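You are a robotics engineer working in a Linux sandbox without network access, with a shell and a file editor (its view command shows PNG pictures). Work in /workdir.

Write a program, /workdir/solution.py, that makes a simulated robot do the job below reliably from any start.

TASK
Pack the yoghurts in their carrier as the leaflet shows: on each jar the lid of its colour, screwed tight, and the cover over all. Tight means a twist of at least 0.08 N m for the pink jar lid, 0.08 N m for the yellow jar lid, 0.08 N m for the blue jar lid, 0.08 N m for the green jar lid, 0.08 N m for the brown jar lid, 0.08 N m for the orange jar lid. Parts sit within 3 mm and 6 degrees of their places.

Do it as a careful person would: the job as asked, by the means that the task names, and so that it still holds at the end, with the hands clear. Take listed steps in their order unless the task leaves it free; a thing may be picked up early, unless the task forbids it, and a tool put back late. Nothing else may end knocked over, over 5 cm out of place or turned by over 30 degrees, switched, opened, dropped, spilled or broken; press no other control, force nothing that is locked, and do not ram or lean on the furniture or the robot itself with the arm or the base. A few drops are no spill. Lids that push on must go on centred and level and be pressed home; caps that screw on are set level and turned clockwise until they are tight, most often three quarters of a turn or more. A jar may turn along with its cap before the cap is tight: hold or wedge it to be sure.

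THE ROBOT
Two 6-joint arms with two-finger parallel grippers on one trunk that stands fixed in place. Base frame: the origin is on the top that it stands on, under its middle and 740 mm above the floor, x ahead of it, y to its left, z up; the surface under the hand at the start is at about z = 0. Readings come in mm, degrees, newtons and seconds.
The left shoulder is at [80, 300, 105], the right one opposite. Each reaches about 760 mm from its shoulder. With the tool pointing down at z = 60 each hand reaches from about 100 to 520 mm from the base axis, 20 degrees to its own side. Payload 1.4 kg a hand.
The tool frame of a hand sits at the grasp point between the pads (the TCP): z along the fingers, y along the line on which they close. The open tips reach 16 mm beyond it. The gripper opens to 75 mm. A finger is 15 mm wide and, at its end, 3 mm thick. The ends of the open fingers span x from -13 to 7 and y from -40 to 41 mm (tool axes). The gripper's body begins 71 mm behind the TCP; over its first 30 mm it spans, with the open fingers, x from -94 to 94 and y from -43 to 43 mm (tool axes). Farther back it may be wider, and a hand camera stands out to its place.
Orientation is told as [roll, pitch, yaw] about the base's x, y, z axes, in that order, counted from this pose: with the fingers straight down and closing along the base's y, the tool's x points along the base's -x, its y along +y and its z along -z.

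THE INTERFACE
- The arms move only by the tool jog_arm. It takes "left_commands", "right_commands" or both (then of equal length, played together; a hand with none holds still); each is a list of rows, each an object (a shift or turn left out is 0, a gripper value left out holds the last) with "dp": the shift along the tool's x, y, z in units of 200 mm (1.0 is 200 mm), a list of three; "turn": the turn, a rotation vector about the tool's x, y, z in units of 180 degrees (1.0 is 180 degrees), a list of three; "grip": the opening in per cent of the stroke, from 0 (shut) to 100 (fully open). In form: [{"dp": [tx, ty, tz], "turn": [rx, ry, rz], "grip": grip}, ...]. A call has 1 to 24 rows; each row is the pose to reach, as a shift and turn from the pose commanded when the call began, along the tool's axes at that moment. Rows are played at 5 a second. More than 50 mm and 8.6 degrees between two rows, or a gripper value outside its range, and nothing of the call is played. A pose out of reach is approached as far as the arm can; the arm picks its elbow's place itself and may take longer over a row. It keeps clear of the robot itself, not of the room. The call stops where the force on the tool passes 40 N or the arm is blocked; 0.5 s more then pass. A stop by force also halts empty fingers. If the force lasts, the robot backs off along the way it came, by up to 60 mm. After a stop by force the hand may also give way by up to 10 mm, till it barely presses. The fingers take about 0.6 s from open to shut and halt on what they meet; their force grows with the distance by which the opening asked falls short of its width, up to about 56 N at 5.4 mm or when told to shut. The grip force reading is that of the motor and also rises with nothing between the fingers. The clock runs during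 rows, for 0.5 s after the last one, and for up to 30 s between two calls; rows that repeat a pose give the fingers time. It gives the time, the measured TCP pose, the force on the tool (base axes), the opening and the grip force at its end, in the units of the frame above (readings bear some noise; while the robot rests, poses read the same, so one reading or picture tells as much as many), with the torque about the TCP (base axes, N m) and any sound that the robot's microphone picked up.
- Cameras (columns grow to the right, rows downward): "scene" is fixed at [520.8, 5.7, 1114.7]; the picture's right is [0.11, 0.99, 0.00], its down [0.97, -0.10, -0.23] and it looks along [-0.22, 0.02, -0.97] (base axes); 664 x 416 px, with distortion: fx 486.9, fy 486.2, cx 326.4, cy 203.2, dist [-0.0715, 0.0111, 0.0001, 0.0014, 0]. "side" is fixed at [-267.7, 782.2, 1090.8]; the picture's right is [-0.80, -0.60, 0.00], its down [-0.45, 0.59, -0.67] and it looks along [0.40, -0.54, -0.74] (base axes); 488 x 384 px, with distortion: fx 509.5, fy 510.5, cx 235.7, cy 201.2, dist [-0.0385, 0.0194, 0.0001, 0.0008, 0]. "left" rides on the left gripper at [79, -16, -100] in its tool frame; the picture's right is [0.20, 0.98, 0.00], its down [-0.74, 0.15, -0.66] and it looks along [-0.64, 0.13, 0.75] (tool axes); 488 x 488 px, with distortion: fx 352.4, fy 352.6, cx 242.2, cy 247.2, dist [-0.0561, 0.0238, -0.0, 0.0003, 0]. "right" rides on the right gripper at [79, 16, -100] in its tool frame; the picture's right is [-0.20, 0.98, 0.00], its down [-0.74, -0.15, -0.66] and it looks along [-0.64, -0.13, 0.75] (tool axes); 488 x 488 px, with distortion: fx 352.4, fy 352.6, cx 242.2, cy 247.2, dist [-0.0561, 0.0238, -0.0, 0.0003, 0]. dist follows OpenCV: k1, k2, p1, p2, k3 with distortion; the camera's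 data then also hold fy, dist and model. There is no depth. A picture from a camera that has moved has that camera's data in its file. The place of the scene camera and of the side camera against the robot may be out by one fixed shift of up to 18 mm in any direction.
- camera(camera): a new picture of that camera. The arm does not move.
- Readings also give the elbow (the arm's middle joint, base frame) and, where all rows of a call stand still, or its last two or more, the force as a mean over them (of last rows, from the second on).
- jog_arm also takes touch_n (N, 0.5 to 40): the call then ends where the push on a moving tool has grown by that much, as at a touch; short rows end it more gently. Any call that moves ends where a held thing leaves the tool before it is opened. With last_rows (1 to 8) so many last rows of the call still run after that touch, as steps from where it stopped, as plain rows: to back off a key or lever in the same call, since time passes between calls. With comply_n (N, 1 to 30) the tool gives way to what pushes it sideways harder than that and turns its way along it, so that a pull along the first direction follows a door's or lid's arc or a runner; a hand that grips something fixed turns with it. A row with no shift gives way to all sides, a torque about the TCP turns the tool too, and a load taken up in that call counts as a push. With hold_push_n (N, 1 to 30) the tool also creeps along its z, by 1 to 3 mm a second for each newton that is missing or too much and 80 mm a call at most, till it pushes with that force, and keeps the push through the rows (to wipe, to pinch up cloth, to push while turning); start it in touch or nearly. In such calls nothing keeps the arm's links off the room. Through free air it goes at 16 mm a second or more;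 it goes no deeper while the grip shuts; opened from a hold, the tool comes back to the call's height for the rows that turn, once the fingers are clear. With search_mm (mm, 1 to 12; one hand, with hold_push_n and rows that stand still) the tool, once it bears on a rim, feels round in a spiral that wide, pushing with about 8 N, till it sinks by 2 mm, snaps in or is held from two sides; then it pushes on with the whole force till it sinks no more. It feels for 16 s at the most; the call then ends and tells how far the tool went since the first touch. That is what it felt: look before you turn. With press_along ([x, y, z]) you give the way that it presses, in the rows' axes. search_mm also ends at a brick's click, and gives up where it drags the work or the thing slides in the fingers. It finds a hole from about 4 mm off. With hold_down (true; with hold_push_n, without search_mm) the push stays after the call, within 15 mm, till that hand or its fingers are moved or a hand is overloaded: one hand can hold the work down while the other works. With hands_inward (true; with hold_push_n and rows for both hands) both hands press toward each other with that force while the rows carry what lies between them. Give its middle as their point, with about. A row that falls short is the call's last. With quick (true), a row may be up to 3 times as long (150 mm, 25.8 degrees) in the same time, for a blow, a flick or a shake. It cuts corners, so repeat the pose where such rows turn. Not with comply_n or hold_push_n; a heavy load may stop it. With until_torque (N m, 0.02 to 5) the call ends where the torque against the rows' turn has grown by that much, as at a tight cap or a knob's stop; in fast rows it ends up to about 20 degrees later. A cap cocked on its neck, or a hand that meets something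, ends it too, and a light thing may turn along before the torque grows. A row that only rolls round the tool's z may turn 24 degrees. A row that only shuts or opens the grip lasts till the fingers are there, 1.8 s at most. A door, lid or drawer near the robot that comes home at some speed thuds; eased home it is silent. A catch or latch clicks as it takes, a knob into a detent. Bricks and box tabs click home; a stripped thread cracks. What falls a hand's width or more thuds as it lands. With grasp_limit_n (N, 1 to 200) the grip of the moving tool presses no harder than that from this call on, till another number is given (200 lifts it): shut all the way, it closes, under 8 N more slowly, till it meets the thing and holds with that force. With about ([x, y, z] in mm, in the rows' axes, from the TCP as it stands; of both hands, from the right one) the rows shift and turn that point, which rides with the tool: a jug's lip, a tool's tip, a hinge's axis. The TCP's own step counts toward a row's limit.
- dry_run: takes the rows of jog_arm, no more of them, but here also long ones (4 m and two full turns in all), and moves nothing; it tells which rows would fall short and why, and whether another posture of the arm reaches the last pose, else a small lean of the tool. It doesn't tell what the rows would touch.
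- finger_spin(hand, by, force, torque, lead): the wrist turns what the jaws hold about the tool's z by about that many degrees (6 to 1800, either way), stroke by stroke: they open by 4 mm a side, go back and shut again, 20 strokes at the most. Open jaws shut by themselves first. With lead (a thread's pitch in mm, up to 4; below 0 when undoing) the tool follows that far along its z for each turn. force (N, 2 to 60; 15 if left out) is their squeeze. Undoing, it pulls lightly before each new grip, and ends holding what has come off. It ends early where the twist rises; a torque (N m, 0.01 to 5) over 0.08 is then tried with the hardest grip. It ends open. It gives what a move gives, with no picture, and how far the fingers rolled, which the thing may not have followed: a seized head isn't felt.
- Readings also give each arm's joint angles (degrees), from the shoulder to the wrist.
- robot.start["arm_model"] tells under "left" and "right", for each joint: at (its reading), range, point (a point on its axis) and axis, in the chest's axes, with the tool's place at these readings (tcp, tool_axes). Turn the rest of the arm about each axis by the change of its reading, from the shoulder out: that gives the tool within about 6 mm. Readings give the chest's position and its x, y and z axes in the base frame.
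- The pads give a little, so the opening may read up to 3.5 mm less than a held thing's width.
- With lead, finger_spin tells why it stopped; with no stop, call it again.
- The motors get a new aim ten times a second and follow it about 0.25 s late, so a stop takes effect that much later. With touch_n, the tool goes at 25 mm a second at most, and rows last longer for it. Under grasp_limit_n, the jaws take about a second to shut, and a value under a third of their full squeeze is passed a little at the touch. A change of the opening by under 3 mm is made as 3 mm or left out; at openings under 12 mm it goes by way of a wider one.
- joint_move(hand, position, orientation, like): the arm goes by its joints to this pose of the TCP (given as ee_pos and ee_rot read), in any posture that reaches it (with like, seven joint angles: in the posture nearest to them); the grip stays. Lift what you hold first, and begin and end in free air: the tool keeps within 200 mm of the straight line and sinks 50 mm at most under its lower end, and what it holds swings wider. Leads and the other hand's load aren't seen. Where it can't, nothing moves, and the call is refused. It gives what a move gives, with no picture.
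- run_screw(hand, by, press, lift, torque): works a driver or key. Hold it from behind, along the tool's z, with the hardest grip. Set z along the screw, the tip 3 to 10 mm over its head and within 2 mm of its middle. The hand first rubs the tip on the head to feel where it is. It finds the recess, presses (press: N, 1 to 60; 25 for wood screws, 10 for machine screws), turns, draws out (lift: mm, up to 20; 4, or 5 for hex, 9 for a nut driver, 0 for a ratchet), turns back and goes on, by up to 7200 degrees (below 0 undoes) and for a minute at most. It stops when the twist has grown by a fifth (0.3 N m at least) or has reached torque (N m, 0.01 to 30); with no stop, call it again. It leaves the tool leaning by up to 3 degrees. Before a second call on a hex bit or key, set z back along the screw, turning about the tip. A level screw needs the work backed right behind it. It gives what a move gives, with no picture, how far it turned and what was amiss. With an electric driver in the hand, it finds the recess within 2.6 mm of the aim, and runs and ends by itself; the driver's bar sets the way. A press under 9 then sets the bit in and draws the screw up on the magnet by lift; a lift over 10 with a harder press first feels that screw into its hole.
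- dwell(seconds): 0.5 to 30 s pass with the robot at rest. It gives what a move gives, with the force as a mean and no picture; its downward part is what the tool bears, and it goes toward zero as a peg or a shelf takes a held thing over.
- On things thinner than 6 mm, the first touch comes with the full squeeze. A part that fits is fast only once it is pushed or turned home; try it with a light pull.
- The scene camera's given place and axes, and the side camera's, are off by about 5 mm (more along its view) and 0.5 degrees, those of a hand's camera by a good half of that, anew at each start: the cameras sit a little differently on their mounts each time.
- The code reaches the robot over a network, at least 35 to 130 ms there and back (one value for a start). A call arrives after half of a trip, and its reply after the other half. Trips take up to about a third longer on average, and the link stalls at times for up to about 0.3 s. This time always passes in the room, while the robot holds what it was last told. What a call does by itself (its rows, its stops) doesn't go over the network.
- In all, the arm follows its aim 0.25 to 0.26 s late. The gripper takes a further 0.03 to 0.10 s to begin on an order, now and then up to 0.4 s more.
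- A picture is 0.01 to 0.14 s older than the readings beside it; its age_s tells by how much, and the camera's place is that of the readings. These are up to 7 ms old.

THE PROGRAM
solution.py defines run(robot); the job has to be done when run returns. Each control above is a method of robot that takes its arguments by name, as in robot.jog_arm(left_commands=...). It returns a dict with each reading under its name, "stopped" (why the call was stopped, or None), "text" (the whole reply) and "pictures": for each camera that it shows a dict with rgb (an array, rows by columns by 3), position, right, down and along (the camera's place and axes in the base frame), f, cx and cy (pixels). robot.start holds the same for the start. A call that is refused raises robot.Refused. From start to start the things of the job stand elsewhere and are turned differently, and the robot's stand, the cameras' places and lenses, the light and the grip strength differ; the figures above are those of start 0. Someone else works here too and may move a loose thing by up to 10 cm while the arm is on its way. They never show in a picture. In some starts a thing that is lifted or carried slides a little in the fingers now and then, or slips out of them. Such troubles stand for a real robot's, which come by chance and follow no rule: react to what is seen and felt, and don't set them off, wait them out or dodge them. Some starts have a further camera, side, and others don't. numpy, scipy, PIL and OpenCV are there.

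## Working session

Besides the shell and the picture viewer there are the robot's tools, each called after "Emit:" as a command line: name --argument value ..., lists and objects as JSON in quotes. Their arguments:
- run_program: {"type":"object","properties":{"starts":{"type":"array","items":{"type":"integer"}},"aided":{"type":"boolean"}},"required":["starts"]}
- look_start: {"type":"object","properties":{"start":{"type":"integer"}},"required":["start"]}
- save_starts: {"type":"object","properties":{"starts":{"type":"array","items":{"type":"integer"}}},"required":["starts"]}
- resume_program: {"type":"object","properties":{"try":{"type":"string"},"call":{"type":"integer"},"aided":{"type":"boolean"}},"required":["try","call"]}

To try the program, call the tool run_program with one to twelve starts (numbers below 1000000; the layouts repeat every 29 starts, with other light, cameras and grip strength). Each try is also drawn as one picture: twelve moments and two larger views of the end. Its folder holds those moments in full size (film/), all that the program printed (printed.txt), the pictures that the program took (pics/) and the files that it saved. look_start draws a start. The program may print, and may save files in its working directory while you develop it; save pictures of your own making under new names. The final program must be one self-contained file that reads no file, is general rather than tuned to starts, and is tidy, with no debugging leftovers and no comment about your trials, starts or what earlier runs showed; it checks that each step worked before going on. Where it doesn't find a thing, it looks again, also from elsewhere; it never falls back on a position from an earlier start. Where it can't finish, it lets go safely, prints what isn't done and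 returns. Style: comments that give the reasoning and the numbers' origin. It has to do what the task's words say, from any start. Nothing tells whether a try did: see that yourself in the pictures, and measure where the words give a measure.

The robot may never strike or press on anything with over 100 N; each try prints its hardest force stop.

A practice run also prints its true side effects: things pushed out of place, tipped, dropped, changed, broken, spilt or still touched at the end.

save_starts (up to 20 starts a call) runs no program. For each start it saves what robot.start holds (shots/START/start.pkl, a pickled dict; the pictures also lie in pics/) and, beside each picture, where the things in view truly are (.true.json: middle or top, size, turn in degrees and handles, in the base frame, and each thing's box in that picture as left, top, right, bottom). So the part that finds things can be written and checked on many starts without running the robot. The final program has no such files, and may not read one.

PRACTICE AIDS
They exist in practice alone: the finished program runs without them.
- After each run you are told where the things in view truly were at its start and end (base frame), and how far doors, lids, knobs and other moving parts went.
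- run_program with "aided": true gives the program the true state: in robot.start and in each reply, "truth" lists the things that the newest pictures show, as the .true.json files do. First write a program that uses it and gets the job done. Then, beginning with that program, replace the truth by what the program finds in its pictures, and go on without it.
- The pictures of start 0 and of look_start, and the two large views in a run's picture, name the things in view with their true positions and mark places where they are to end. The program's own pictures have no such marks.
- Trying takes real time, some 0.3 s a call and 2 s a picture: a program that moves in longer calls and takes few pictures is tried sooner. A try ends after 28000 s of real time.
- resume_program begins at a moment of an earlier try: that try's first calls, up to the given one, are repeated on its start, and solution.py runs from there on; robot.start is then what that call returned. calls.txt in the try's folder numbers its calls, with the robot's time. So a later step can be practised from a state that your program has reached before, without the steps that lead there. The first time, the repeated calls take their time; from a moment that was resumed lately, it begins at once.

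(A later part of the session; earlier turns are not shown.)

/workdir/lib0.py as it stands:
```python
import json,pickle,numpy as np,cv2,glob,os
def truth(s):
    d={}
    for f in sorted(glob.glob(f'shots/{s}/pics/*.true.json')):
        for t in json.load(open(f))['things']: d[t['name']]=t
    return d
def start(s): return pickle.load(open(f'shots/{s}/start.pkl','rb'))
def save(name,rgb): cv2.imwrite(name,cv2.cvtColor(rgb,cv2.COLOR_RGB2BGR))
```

View /workdir/v/a.png

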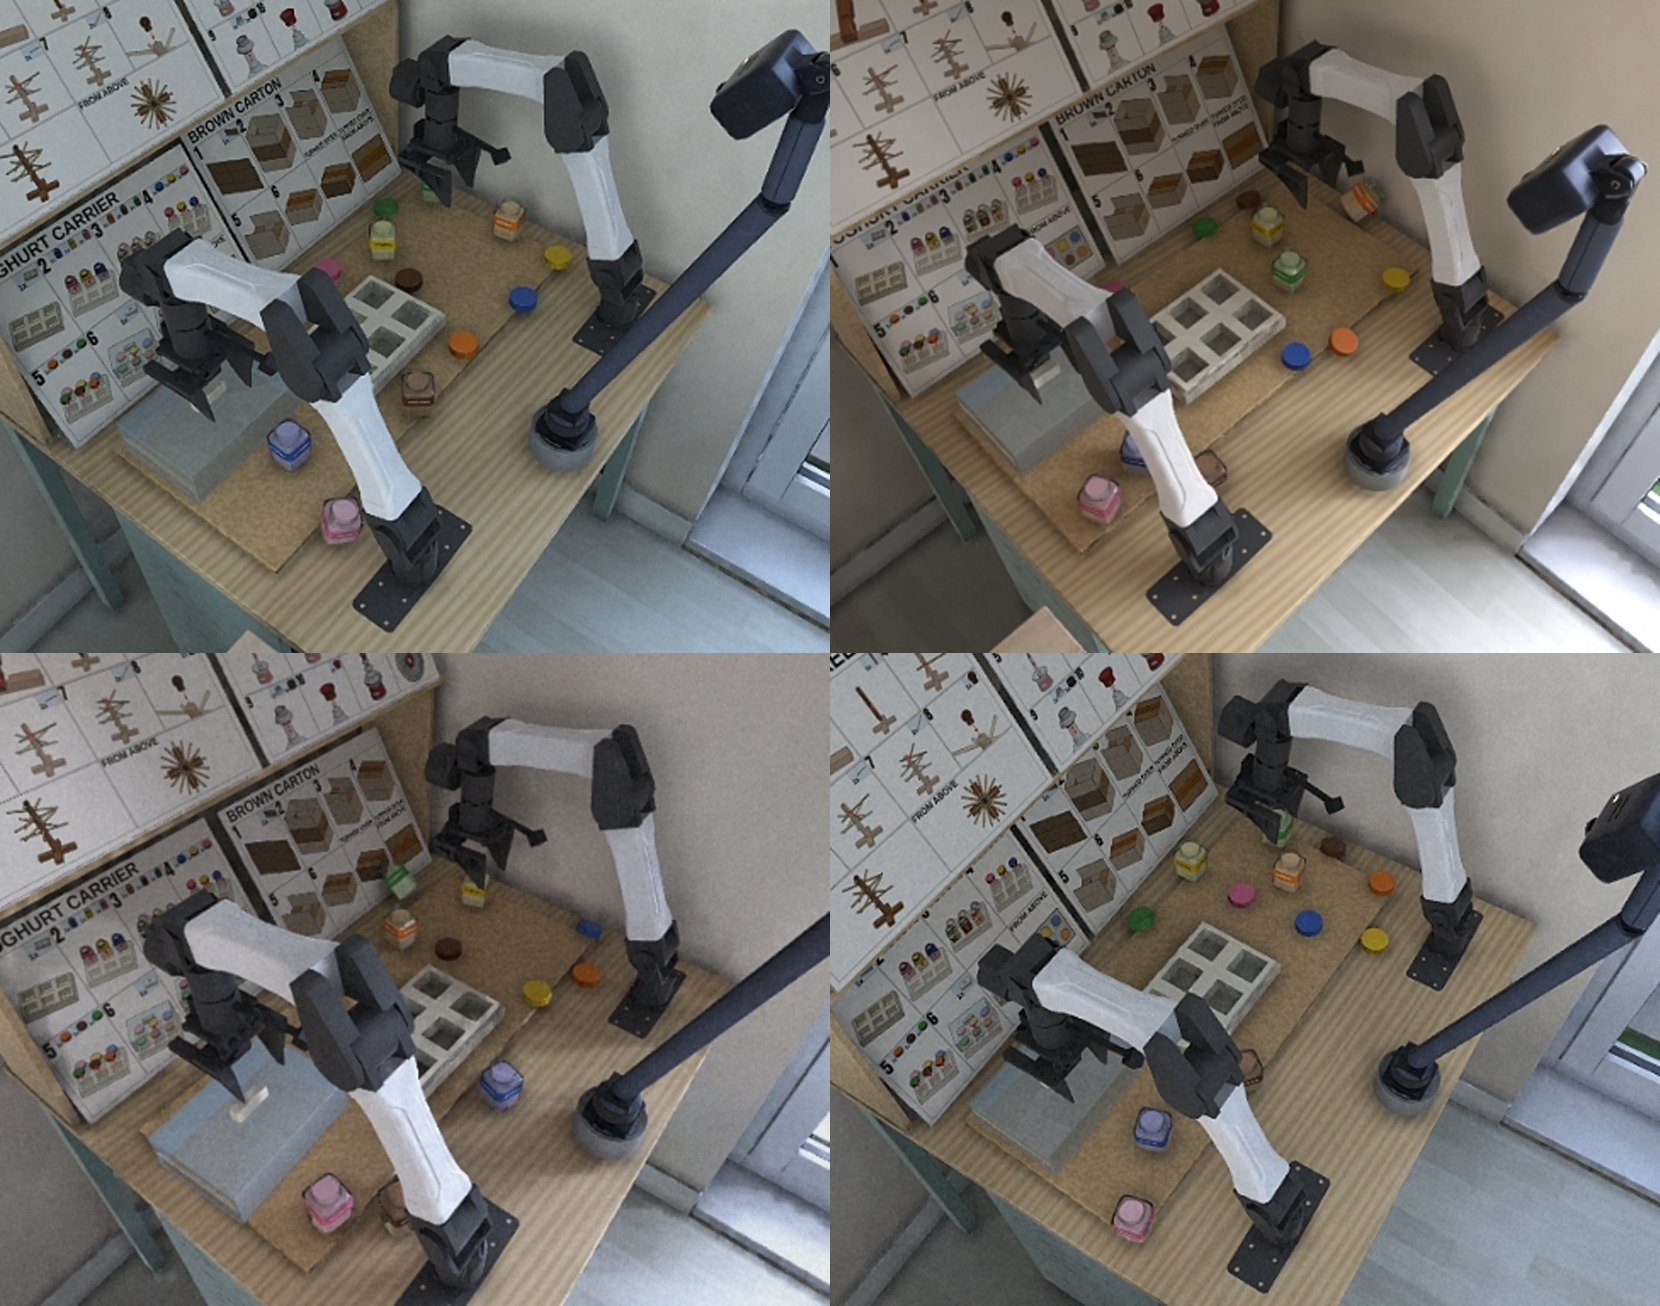

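```bash
cd /workdir; python3 -c "
from lib0 import *
C='pink yellow blue green brown orange'.split()
for s in range(20,29):
    t=truth(s)
    def f(n):
        if n not in t: return '???'
        v=t[n]; c=v['centre']
        return '%d,%d'%(c[0],c[1])+('' if v['tilt']==0 and c[2] in(50,20,30,56,6,133) else '[z%d t%d]'%(c[2],v['tilt']))
    print(s,'car',f('yoghurt carrier'),t['yoghurt carrier']['yaw'],'cov',f('carrier cover'),t['carrier cover']['yaw'],'brd',f('jar board'),t['jar board']['yaw'],'leaf',f('yoghurt leaflet'))
    print('    J',' '.join(c[:2]+':'+f(c+' yoghurt jar') for c in C))
    print('    L',' '.join(c[:2]+':'+f(c+' jar lid') for c in C))
"
cat > solution.py <<'E'
import numpy as np, pickle
from scipy.spatial.transform import Rotation as Rot
R0=np.diag([-1.,1,-1])
def rot(rpy): return Rot.from_euler('xyz',rpy,degrees=True).as_matrix()@R0
def run(robot):
    print([a for a in dir(robot) if not a.startswith('_')])
    s=robot.start
    print({k:v for k,v in s.items() if k not in('pictures','text','arm_model','truth')})
    out=[]
    for pos,rpy in [([397,296,200],[0,0,0]),([400,250,200],[0,-30,0]),([470,250,170],[0,-45,0]),([470,330,170],[0,-45,0]),([470,150,170],[0,-45,0])]:
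        try:
            r=robot.joint_move(hand='left',position=pos,orientation=rpy)
            print(r['text'])
        except robot.Refused as e:
            print('refused',e)
        r=robot.camera(camera='left'); print(r.keys(), r['text'])
    r=robot.jog_arm(left_commands=[{'dp':[0,0,-0.1]}]); print(r.keys(), r['pictures'].keys(), r['text'])
    r=robot.camera(camera='scene')
    r=robot.camera(camera='side')
    r=robot.dry_run(left_commands=[{'dp':[0,0,-0.1]},{'dp':[-3,0,-0.1]}]); print(r)
E
```

```text
20 car 362,26 -90.0 cov 442,298 -90.0 brd 372,26 -90.0 leaf ???
    J pi:258,392 ye:464,-187 bl:161,-2[z38 t0] gr:588,-267[z41 t52] br:204,125 or:584,-64[z38 t64]
    L pi:394,-228 ye:292,-271 bl:260,-175 gr:538,-175 br:426,-382[z17 t24] or:213,-88
21 car 368,54 -90.0 cov 448,326 -90.0 brd 378,54 -90.0 leaf 687,254
    J pi:216,392 ye:460,-250 bl:276,245 gr:363,-207 br:172,28[z41 t12] or:523,-21
    L pi:455,-115 ye:214,-336[z17 t23] bl:241,-46 gr:557,-251[z17 t23] br:363,-316 or:165,-249[z8 t0]
22 car 362,-24 -90.0 cov 450,350[z54 t5] -178.0 brd 372,-24 -90.0 leaf ???
    J pi:179,328[z44 t18] ye:499,-257 bl:157,175[z38 t0] gr:445,-408 br:283,316 or:582,-66[z32 t77]
    L pi:559,-335[z15 t18] ye:270,-436[z16 t21] bl:192,-318[z16 t22] gr:401,-231 br:355,-430[z18 t27] or:219,35Traceback (most recent call last):
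  File "<string>", line 10, in <module>
    print(s,'car',f('yoghurt carrier'),t['yoghurt carrier']['yaw'],'cov',f('carrier cover'),t['carrier cover']['yaw'],'brd',f('jar board'),t['jar board']['yaw'],'leaf',f('yoghurt leaflet'))
                                                                                                                                           ~^^^^^^^^^^^^^
KeyError: 'jar board'
```

Emit:
run_program --starts '[0]' --aided true

```text
start 0: the program ran to its end; ended at 6 s after 14 calls; force stops 0; side effects: none; picture: runs/003_start0/film.png
truly, at the start (base frame, mm): yoghurt carrier middle [362.0, 26.0, 30.0], turned -90.0 degrees; pink yoghurt jar middle [169.0, 322.0, 43.0], turned 52.0 degrees; yellow yoghurt jar middle [478.0, -174.0, 50.0], turned 127.0 degrees; blue yoghurt jar middle [310.0, 271.0, 50.0], turned 176.0 degrees; green yoghurt jar middle [499.0, -368.0, 50.0], turned -64.0 degrees; brown yoghurt jar middle [215.0, 80.0, 50.0], turned -50.0 degrees; orange yoghurt jar middle [323.0, -361.0, 50.0], turned -173.0 degrees; carrier cover middle [442.0, 298.0, 56.0], turned -90.0 degrees; pink jar lid middle [525.0, -68.0, 20.0], turned 156.0 degrees; yellow jar lid middle [209.0, -351.0, 20.0], turned -108.0 degrees; blue jar lid middle [203.0, -219.0, 20.0], turned -150.0 degrees; green jar lid middle [553.0, -279.0, 16.0], turned 76.0 degrees; brown jar lid middle [392.0, -137.0, 20.0], turned -3.0 degrees; orange jar lid middle [226.0, -66.0, 20.0], turned 117.0 degrees; yoghurt leaflet middle [682.0, 246.0, 133.0], turned -90.0 degrees; jar board middle [372.0, 26.0, 6.0], turned -90.0 degrees
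truly, at the end (base frame, mm): yoghurt carrier middle [362.0, 26.0, 30.0], turned -90.0 degrees; pink yoghurt jar middle [169.0, 322.0, 43.0], turned 52.0 degrees; yellow yoghurt jar middle [478.0, -174.0, 50.0], turned 127.0 degrees; blue yoghurt jar middle [310.0, 271.0, 50.0], turned 176.0 degrees; green yoghurt jar middle [499.0, -368.0, 50.0], turned -64.0 degrees; brown yoghurt jar middle [215.0, 80.0, 50.0], turned -50.0 degrees; orange yoghurt jar middle [323.0, -361.0, 50.0], turned -173.0 degrees; carrier cover middle [442.0, 298.0, 56.0], turned -90.0 degrees; pink jar lid middle [525.0, -68.0, 20.0], turned 156.0 degrees; yellow jar lid middle [209.0, -351.0, 20.0], turned -108.0 degrees; blue jar lid middle [203.0, -219.0, 20.0], turned -150.0 degrees; green jar lid middle [553.0, -279.0, 16.0], turned 76.0 degrees; brown jar lid middle [392.0, -137.0, 20.0], turned -3.0 degrees; orange jar lid middle [226.0, -66.0, 20.0], turned 117.0 degrees; jar board middle [372.0, 26.0, 6.0], turned -90.0 degrees; yoghurt leaflet middle [682.0, 246.0, 133.0], turned -90.0 degrees
 from here)", 'left hand would fall short': "row 2 (row 2: the arm can't take that pose from this posture; short by 474.0 mm and 0.0 degrees; no clear posture reaches the last pose from here)", 'truth': [{'name': 'yoghurt carrier', 'centre': [362.0, 26.0, 30.0], 'size': [236.0, 164.0, 36.0], 'yaw': -90.0, 'tilt': 0, 'foot_top_z': [12.0, 48.0]}, {'name': 'pink yoghurt jar', 'centre': [169.0, 322.0, 43.0], 'size': [50.0, 50.0, 75.0], 'yaw': 52.0, 'tilt': 14, 'foot_top_z': [-2.0, 87.0]}, {'name': 'yellow yoghurt jar', 'centre': [478.0, -174.0, 50.0], 'size': [50.0, 50.0, 75.0], 'yaw': 127.0, 'tilt': 0, 'foot_top_z': [12.0, 87.0]}, {'name': 'blue yoghurt jar', 'centre': [310.0, 271.0, 50.0], 'size':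 [50.0, 50.0, 75.0], 'yaw': 176.0, 'tilt': 0, 'foot_top_z': [12.0, 87.0]}, {'name': 'green yoghurt jar', 'centre': [499.0, -368.0, 50.0], 'size': [50.0, 50.0, 75.0], 'yaw': -64.0, 'tilt': 0, 'foot_top_z': [12.0, 87.0]}, {'name': 'brown yoghurt jar', 'centre': [215.0, 80.0, 50.0], 'size': [50.0, 50.0, 75.0], 'yaw': -50.0, 'tilt': 0, 'foot_top_z': [12.0, 87.0]}, {'name': 'orange yoghurt jar', 'centre': [323.0, -361.0, 50.0], 'size': [50.0, 50.0, 75.0], 'yaw': -173.0, 'tilt': 0, 'foot_top_z': [12.0, 87.0]}, {'name': 'carrier cover', 'centre': [442.0, 298.0, 56.0], 'size': [232.0, 160.0, 88.0], 'yaw': -90.0, 'tilt': 0, 'foot_top_z': [12.0, 100.0]}, {'name': 'pink jar lid', 'centre': [525.0, -68.0, 20.0], 'size': [48.0, 48.0, 16.0], 'yaw': 156.0, 'tilt': 0, 'foot_top_z': [12.0, 28.0]}, {'name': 'yellow jar lid', 'centre': [209.0, -351.0, 20.0], 'size': [48.0, 48.0, 16.0], 'yaw': -108.0, 'tilt': 0, 'foot_top_z': [12.0, 28.0]}, {'name': 'blue jar lid', 'centre': [203.0, -219.0, 20.0], 'size': [48.0, 48.0, 16.0], 'yaw': -150.0, 'tilt': 0, 'foot_top_z': [12.0, 28.0]}, {'name': 'green jar lid', 'centre': [553.0, -279.0, 16.0], 'size': [48.0, 48.0, 16.0], 'yaw': 76.0, 'tilt': 22, 'foot_top_z': [-2.0, 35.0]}, {'name': 'brown jar lid', 'centre': [392.0, -137.0, 20.0], 'size': [48.0, 48.0, 16.0], 'yaw': -3.0, 'tilt': 0, 'foot_top_z': [12.0, 28.0]}, {'name': 'orange jar lid', 'centre': [226.0, -66.0, 20.0], 'size': [48.0, 48.0, 16.0], 'yaw': 117.0, 'tilt': 0, 'foot_top_z': [12.0, 28.0]}, {'name': 'jar board', 'centre': [372.0, 26.0, 6.0], 'size': [800.0, 340.0, 12.0], 'yaw': -90.0, 'tilt': 0, 'foot_top_z': [0.0, 12.0]}, {'name': 'yoghurt leaflet', 'centre': [682.0, 246.0, 133.0], 'size': [420.0, 193.0, 265.0], 'yaw': -90.0, 'tilt': 0, 'foot_top_z': [0.0, 265.0]}], 'pictures': {}}
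```

```bash
cd /workdir; ls -R runs/003_start0 | head -60; cat runs/003_start0/calls.txt; cut -c1-400 runs/003_start0/printed.txt | grep -v '^right_\|^chest'
```

```text
runs/003_start0:
calls.txt
film
film.png
pics
printed.txt
solution.py

runs/003_start0/film:
00_0s.png
01_0s.png
02_6s.png
03_6s.png
04_6s.png
05_6s.png
06_6s.png
07_6s.png
08_6s.png
09_6s.png
10_6s.png
11_6s.png

runs/003_start0/pics:
000_left.json
000_left.png
000_right.json
000_right.png
000_scene.json
000_scene.png
000_side.json
000_side.png
002_left.json
002_left.png
004_left.json
004_left.png
006_left.json
006_left.png
008_left.json
008_left.png
010_left.json
010_left.png
013_scene.json
013_scene.png
014_side.json
014_side.png
1 0.2 s camera
2 1.3 s joint_move
3 1.4 s camera
4 2.4 s joint_move
5 2.5 s camera
6 3.5 s joint_move
7 3.6 s camera
8 4.8 s joint_move
9 4.9 s camera
10 5.7 s jog_arm
11 5.8 s camera
12 5.9 s camera
13 6.0 s dry_run
['Refused', 'start']
{'stopped': None, 'time': 0.0, 'left_ee_pos': [397.0, 296.3, 116.7], 'left_ee_rot': [-0.3, 0.8, 0.0], 'left_ft_force': [-0.1, -0.5, -0.2], 'left_wrist_torque': [0.02, 0.0, -0.03], 'left_gripper_width': 74.9, 'left_grasp_force': 0.0, 'left_joint angles': [0.4, 25.2, 0.0, 75.8, 79.8, 89.7, 0.4], 'left_elbow': [192.0, 299.0, 344.0], 'right_ee_pos': [397.0, -296.5, 122.3], 'right_ee_rot': [0.1, 1.4, -
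refused it found no way there; nothing moved
dict_keys(['stopped', 'text', 'taken', 'truth', 'pictures']) taken
time: 1.3
left_ee_pos: [400.7, 250.4, 200.4]
left_ee_rot: [-0.2, -29.8, -0.2]
left_ft_force: [2.7, -1.0, 3.0]
left_wrist_torque: [0.05, 0.09, -0.04]
left_gripper_width: 74.9
left_grasp_force: 0.1
left_joint angles: [9.4, -0.2, 0.0, 89.7, 61.0, 94.3, 8.0]
left_elbow: [79.0, 297.1, 369.1]
dict_keys(['stopped', 'text', 'taken', 'truth', 'pictures']) taken
time: 2.4
left_ee_pos: [470.5, 247.1, 175.0]
left_ee_rot: [-0.3, -45.4, -0.1]
left_ft_force: [-1.2, -0.3, 0.1]
left_wrist_torque: [-0.01, 0.08, 0.01]
left_gripper_width: 74.9
left_grasp_force: 0.0
left_joint angles: [9.1, 0.6, 0.0, 101.7, 32.6, 96.2, 6.4]
left_elbow: [82.0, 295.8, 369.0]
dict_keys(['stopped', 'text', 'taken', 'truth', 'pictures']) taken
time: 3.5
left_ee_pos: [470.6, 329.0, 169.6]
left_ee_rot: [0.4, -44.7, -0.2]
left_ft_force: [1.2, -0.8, 0.0]
left_wrist_torque: [-0.01, -0.01, 0.08]
left_gripper_width: 74.9
left_grasp_force: 0.1
left_joint angles: [-4.9, 0.4, 0.0, 102.9, 32.1, 86.9, -3.6]
left_elbow: [82.0, 302.2, 369.0]
dict_keys(['stopped', 'text', 'taken', 'truth', 'pictures']) taken
time: 4.8
left_ee_pos: [469.8, 150.9, 170.1]
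left_ee_rot: [-0.2, -45.1, -0.1]
left_ft_force: [-2.1, 1.1, -1.5]
left_wrist_torque: [-0.03, -0.04, -0.06]
left_gripper_width: 74.9
left_grasp_force: 0.1
left_joint angles: [24.7, 7.3, 0.0, 95.0, 35.3, 107.0, 17.9]
left_elbow: [108.9, 277.9, 366.9]
dict_keys(['stopped', 'text', 'taken', 'truth', 'pictures']) taken
dict_keys(['stopped', 'text', 'time', 'left_ee_pos', 'left_ee_rot', 'left_ft_force', 'left_wrist_torque', 'left_gripper_width', 'left_grasp_force', 'left_joint angles', 'left_elbow', 'right_ee_pos', 'right_ee_rot', 'right_ft_force', 'right_wrist_torque', 'right_gripper_width', 'right_grasp_force', 'right_joint angles', 'right_elbow', "left joints allow a turn about the tool's z of", 'chest positio
left_ee_pos: [457.3, 150.4, 179.7]
left_ee_rot: [0.4, -44.4, -0.4]
left_ft_force: [-1.2, 1.0, -1.6]
left_wrist_torque: [-0.04, 0.0, -0.1]
left_gripper_width: 74.9
left_grasp_force: 0.0
left_joint angles: [25.7, 5.6, 0.0, 94.3, 38.7, 107.8, 18.7]
left_elbow: [101.1, 279.9, 368.0]
left joints allow a turn about the tool's z of: [140.0, -100.0]
{'stopped': None, 'text': "left hand would fall short: row 2 (row 2: the arm can't take that pose from this posture; short by 474.0 mm and 0.0 degrees; no clear posture reaches the last pose from here)", 'left hand would fall short': "row 2 (row 2: the arm can't take that pose from this posture; short by 474.0 mm and 0.0 degrees; no clear posture reaches the last pose from here)", 'truth': [{'name
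```

View /workdir/runs/003_start0/film.png

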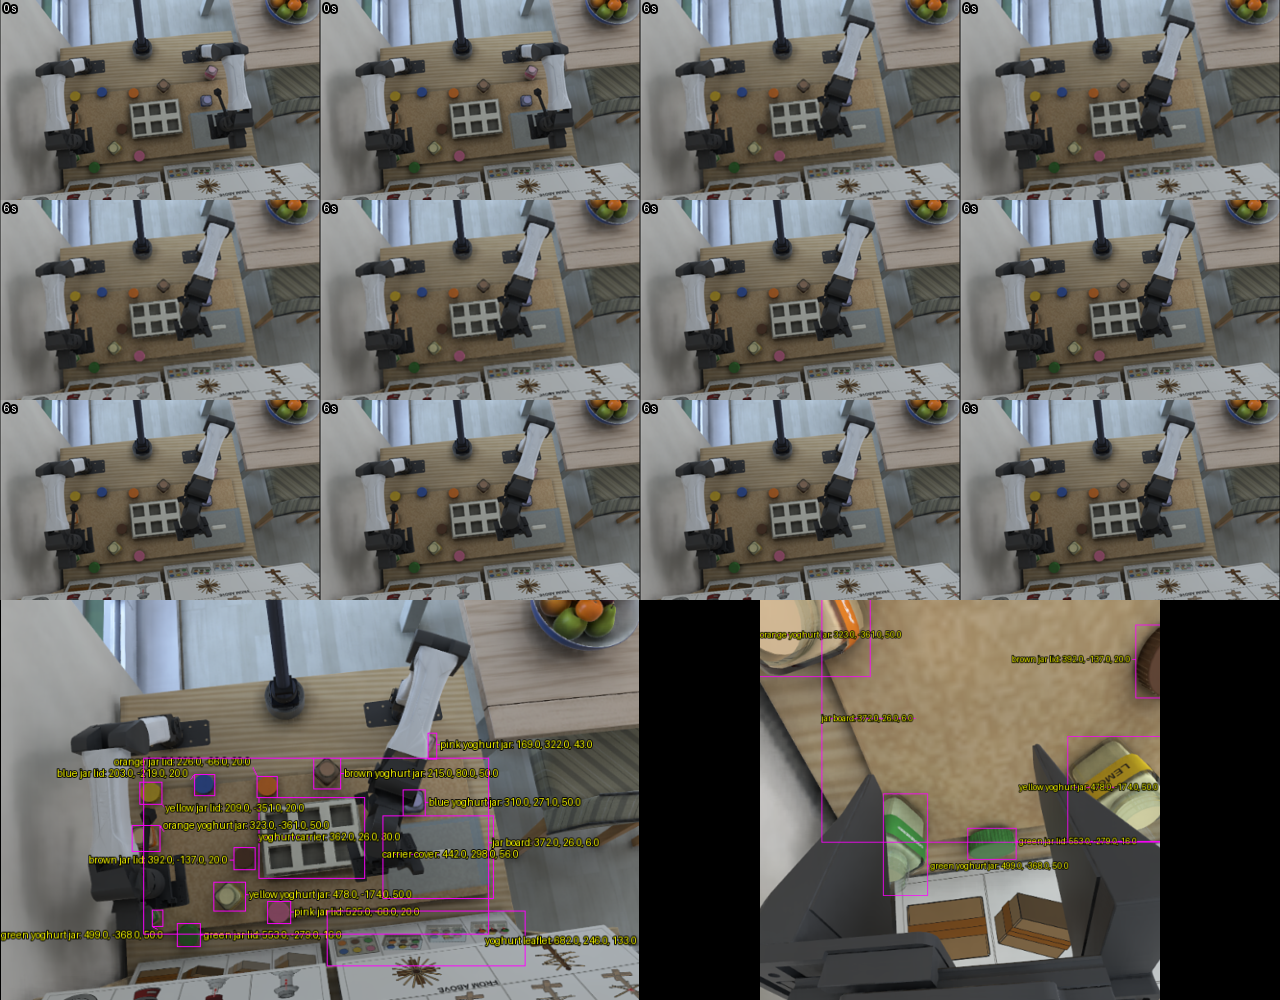

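```bash
cd /workdir; python3 -c "
import cv2,numpy as np
ims=[cv2.imread(f'runs/003_start0/pics/{n:03d}_left.png')[::-1,::-1] for n in (4,6,8,10)]
ims=[cv2.resize(i,None,fx=1.8,fy=1.8,interpolation=cv2.INTER_CUBIC) for i in ims]
cv2.imwrite('v/a.png',np.vstack([np.hstack(ims[i:i+2]) for i in (0,2)]))
"
```

```text
(no output)
```

View /workdir/v/a.png

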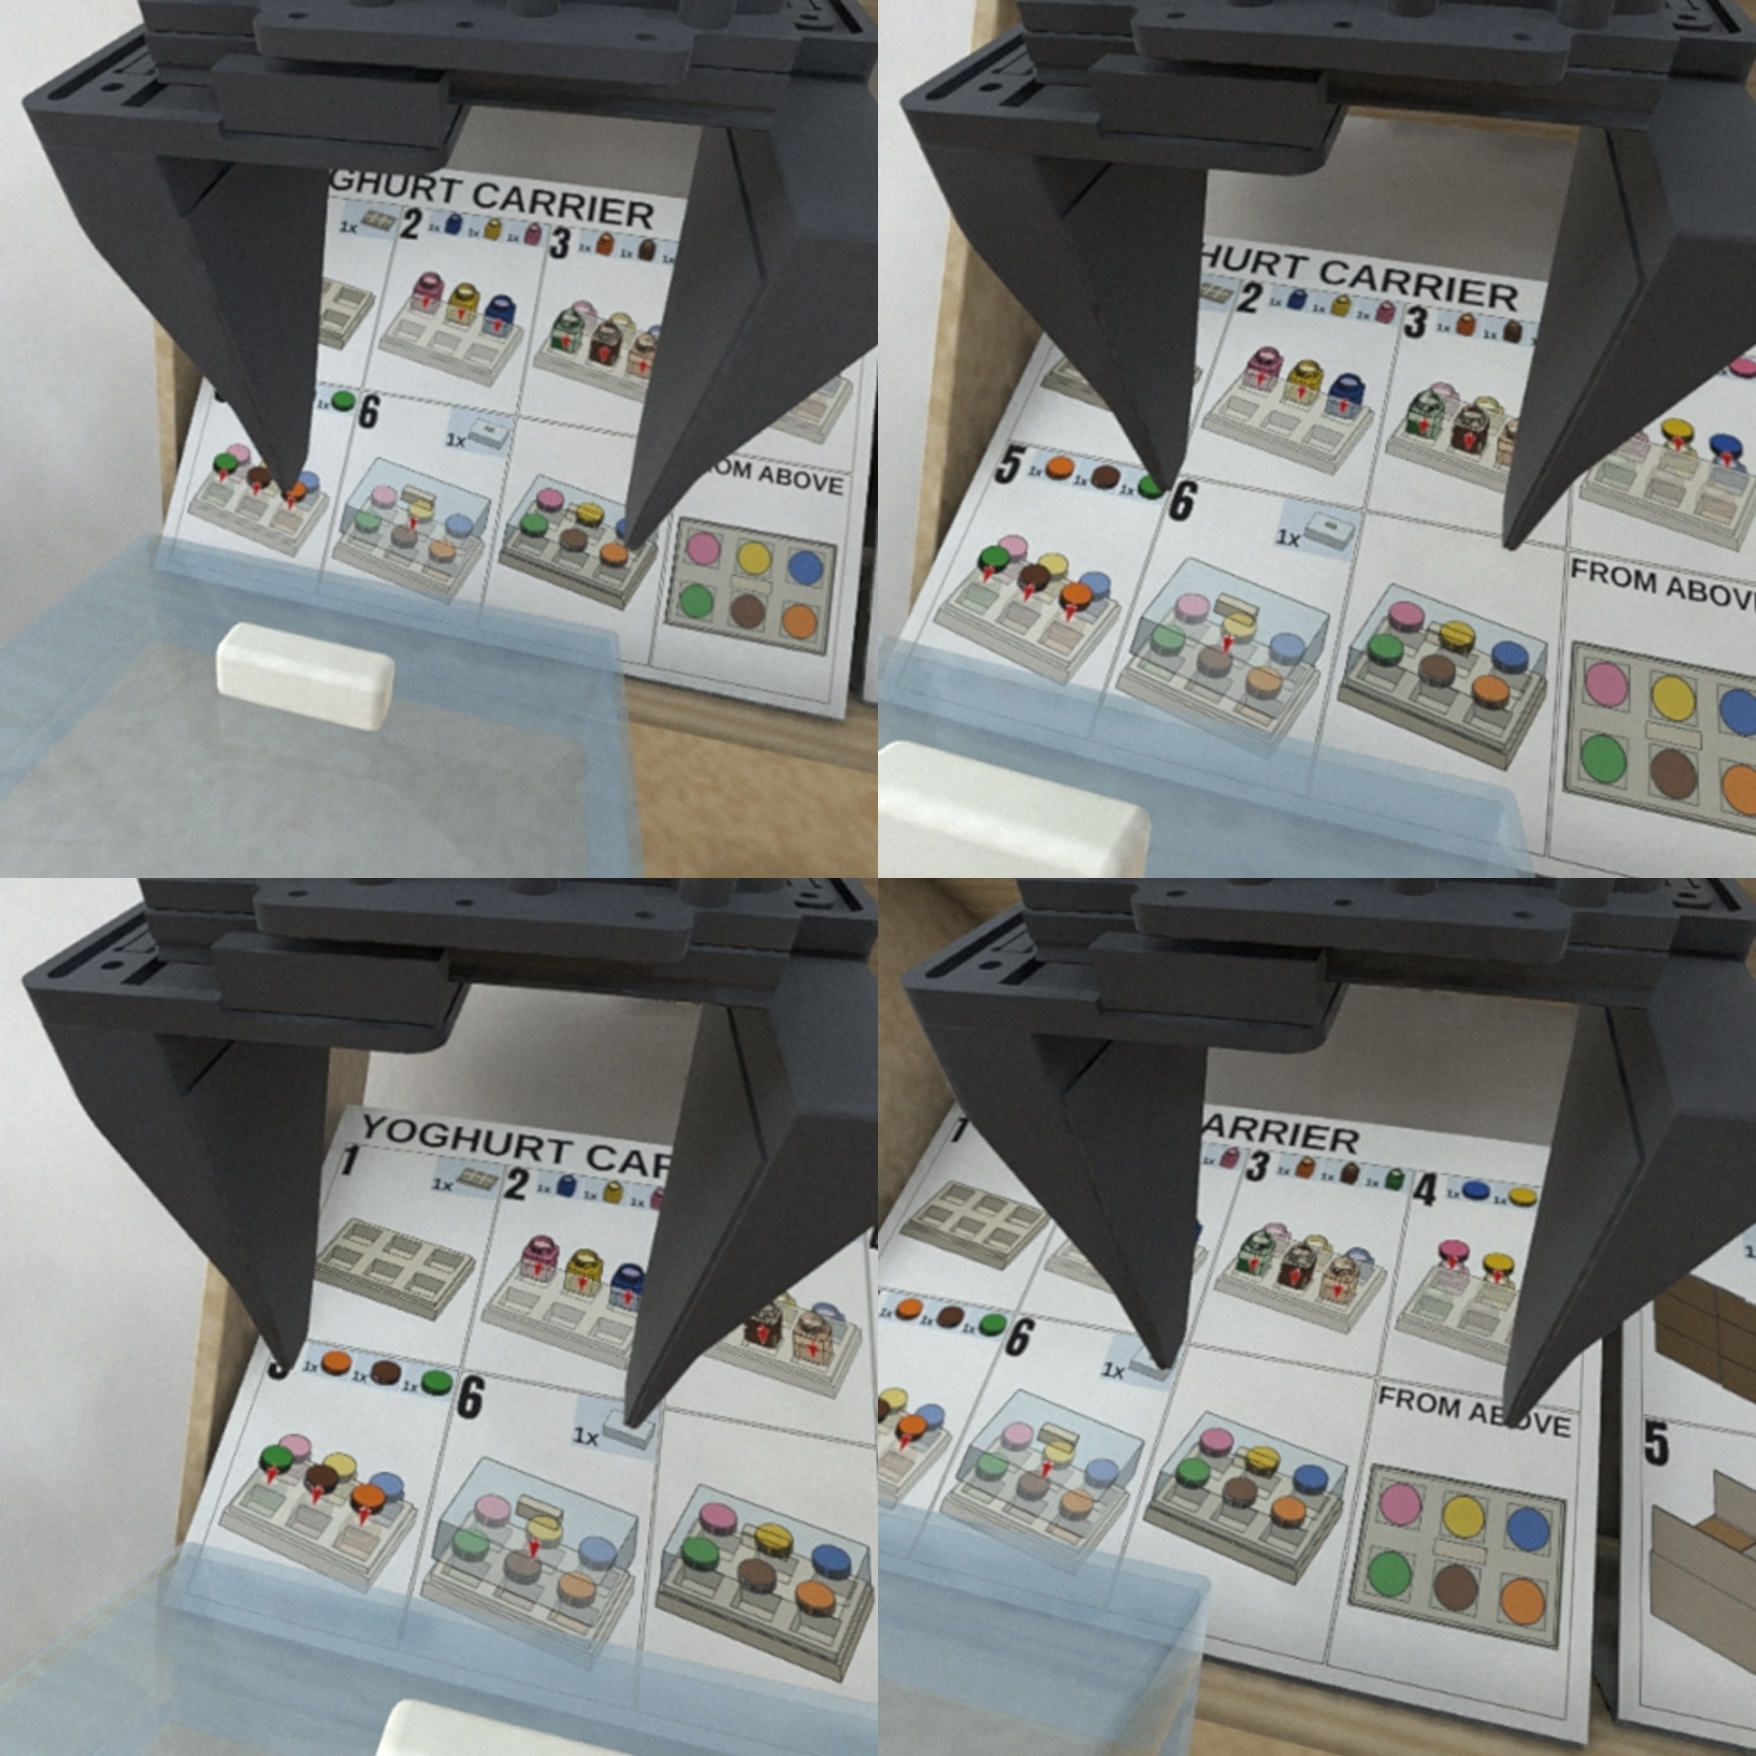

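```bash
cd /workdir; cat >> lib0.py <<'E'
def proj(p,P):
    P=np.asarray(P,float)-np.asarray(p['position']); x=P@np.asarray(p['right']); y=P@np.asarray(p['down']); z=P@np.asarray(p['along'])
    x=x/z;y=y/z; k1,k2,p1,p2,k3=p['dist']; r2=x*x+y*y; k=1+k1*r2+k2*r2*r2
    return np.stack([p['f']*(x*k+2*p1*x*y+p2*(r2+2*x*x))+p['cx'],p['fy']*(y*k+p1*(r2+2*y*y)+2*p2*x*y)+p['cy']],-1)
E
python3 -c "
from lib0 import *
tiles=[]
for s in range(30):
    st=start(s); t=truth(s); c=t.get('yoghurt leaflet',{'centre':[701,244,133]})['centre']
    u,v=np.meshgrid(np.linspace(60,-230,290),np.linspace(0.1,-1.1,190))
    P=np.stack([c[0]+v*96,c[1]+u,c[2]+v*132],-1)
    for cam in ('scene',):
        p=st['pictures'][cam]; uv=proj(p,P).astype(np.float32)
        im=cv2.remap(p['rgb'],uv[...,0],uv[...,1],cv2.INTER_CUBIC); cv2.putText(im,str(s),(2,14),0,0.5,(255,0,0),2); tiles.append(im)
save('v/a.png',np.vstack([np.hstack(tiles[i:i+5]) for i in range(0,30,5)]))
C='pink yellow blue green brown orange'.split()
for s in range(23,29):
    t=truth(s)
    def f(n):
        if n not in t: return '???'
        v=t[n]; c=v['centre']
        return '%d,%d'%(c[0],c[1])+('' if v['tilt']==0 and c[2] in(50,20,30,56,6,133) else '[z%d t%d]'%(c[2],v['tilt']))
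    print(s,'car',f('yoghurt carrier'),t['yoghurt carrier']['yaw'],'cov',f('carrier cover'),t['carrier cover']['yaw'],'brd',f('jar board'),'leaf',f('yoghurt leaflet'))
    print('    J',' '.join(c[:2]+':'+f(c+' yoghurt jar') for c in C))
    print('    L',' '.join(c[:2]+':'+f(c+' jar lid') for c in C))
np.set_printoptions(precision=2,suppress=True,linewidth=200)
for s in (0,1,7,12):
  for h in ('left','right'):
    st=start(s); m=st['arm_model'][h]; P=np.array(m['point']);A=np.array(m['axis']); R=np.array(m['tool_axes']).T
    W=P[6]+A[6]*((P[5]-P[6])@A[6])
    q=m['at']
    a1=np.degrees(np.arctan2(np.hypot(*(P[3]-P[1])[:2]),(P[3]-P[1])[2])); a2=np.degrees(np.arctan2(np.hypot(*(P[4]-P[3])[:2]),(P[4]-P[3])[2]))
    d=W-P[4]; a3=np.degrees(np.arctan2(d[0],d[2]))%360
    print(s,h,P[0],np.linalg.norm(P[3]-P[1]).round(2),np.linalg.norm(P[4]-P[3]).round(2),np.linalg.norm(W-P[4]).round(2),R.T@(np.array(m['tcp'])-W),np.array([a1-q[1],a2-q[1]-q[3],a3-q[1]-q[3]-q[4]]),st['chest position'])
"
```

```text
23 car 311,36 0.0 cov 392,248 -90.0 brd ??? leaf 651,194
    J pi:188,352 ye:322,-453[z43 t19] bl:107,151[z38 t0] gr:517,-305[z44 t17] br:246,211 or:539,7[z41 t52]
    L pi:334,-291 ye:164,-114 bl:135,-38[z15 t18] gr:403,-271 br:498,-113[z18 t27] or:108,65[z8 t0]
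24 car 362,-24 -90.0 cov 403,249 -92.0 brd 372,-24 leaf 701,194
    J pi:168,270[z43 t19] ye:455,-210 bl:230,63 gr:434,-369 br:158,-32[z38 t0] or:587,-311[z41 t50]
    L pi:473,-295 ye:280,-437[z16 t20] bl:196,-109[z18 t27] gr:??? br:365,-280 or:277,-326
25 car 411,42 86.0 cov 448,306 -91.0 brd 374,35 leaf 701,244
    J pi:143,396[z30 t90] ye:470,-236 bl:145,76[z25 t90] gr:472,-391[z44 t17] br:299,291 or:426,-142
    L pi:546,-283[z18 t26] ye:170,-124[z8 t0] bl:182,-231[z15 t17] gr:511,-163 br:361,-357 or:245,-154
26 car 362,26 -90.0 cov 442,298 -90.0 brd 372,26 leaf 711,249
    J pi:287,304 ye:477,-331 bl:165,108[z38 t0] gr:591,-362[z41 t50] br:179,212[z44 t18] or:533,84
    L pi:517,-11 ye:173,-237[z8 t0] bl:272,-214 gr:333,-356 br:473,-151 or:241,-323
27 car 389,69 11.0 cov 477,338 107.0 brd 381,48 leaf 701,244
    J pi:233,275 ye:546,-166 bl:174,387[z41 t12] gr:460,-298 br:144,130[z30 t90] or:490,-80
    L pi:558,-246[z18 t27] ye:203,18[z17 t25] bl:203,-220[z17 t24] gr:563,-327[z16 t22] br:386,-204 or:288,-165
28 car 370,38 -90.0 cov 457,323 111.0 brd 380,38 leaf ???
    J pi:274,435 ye:508,-144 bl:179,190[z43 t24] gr:548,-334 br:245,342 or:587,-86[z41 t51]
    L pi:379,-152 ye:307,-180 bl:202,-200[z18 t26] gr:556,-228[z17 t26] br:362,-262 or:195,-295[z16 t19]
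0 left [ 60.  300.  -40.9] 263.98 252.32 74.08 [ 43.96   0.02 166.23] [ -0.01 -13.78   0.04] [0.2, -0.0, 105.1]
0 right [  60.  -300.   -40.9] 264.01 252.21 74.04 [ 44.04   0.02 166.24] [  0.01 -13.77  -0.02] [0.2, -0.0, 105.1]
1 left [ 60.  300.  -40.9] 264.02 252.24 74.04 [ 43.96  -0.04 166.29] [ -0.01 -13.77   0.  ] [0.1, -0.1, 105.1]
1 right [  60.  -300.   -40.9] 264.05 252.21 73.94 [ 44.04  -0.04 166.34] [  0.01 -13.75  -0.02] [0.1, -0.1, 105.1]
7 left [ 60.  300.  -40.9] 264.09 252.15 74.0 [ 44.05  -0.03 166.32] [  0.   -13.75  -0.05] [0.2, 0.2, 104.9]
7 right [  60.  -300.   -40.9] 263.99 252.28 74.04 [ 43.96  -0.03 166.3 ] [ -0.   -13.77   0.04] [0.2, 0.2, 104.9]
12 left [ 60.  300.  -40.9] 264.04 252.27 74.0 [ 43.99   0.07 166.31] [ -0.01 -13.75   0.02] [-0.0, -0.1, 105.1]
12 right [  60.  -300.   -40.9] 264.05 252.19 74.02 [ 43.95   0.05 166.22] [  0.01 -13.75   0.  ] [-0.0, -0.1, 105.1]
```

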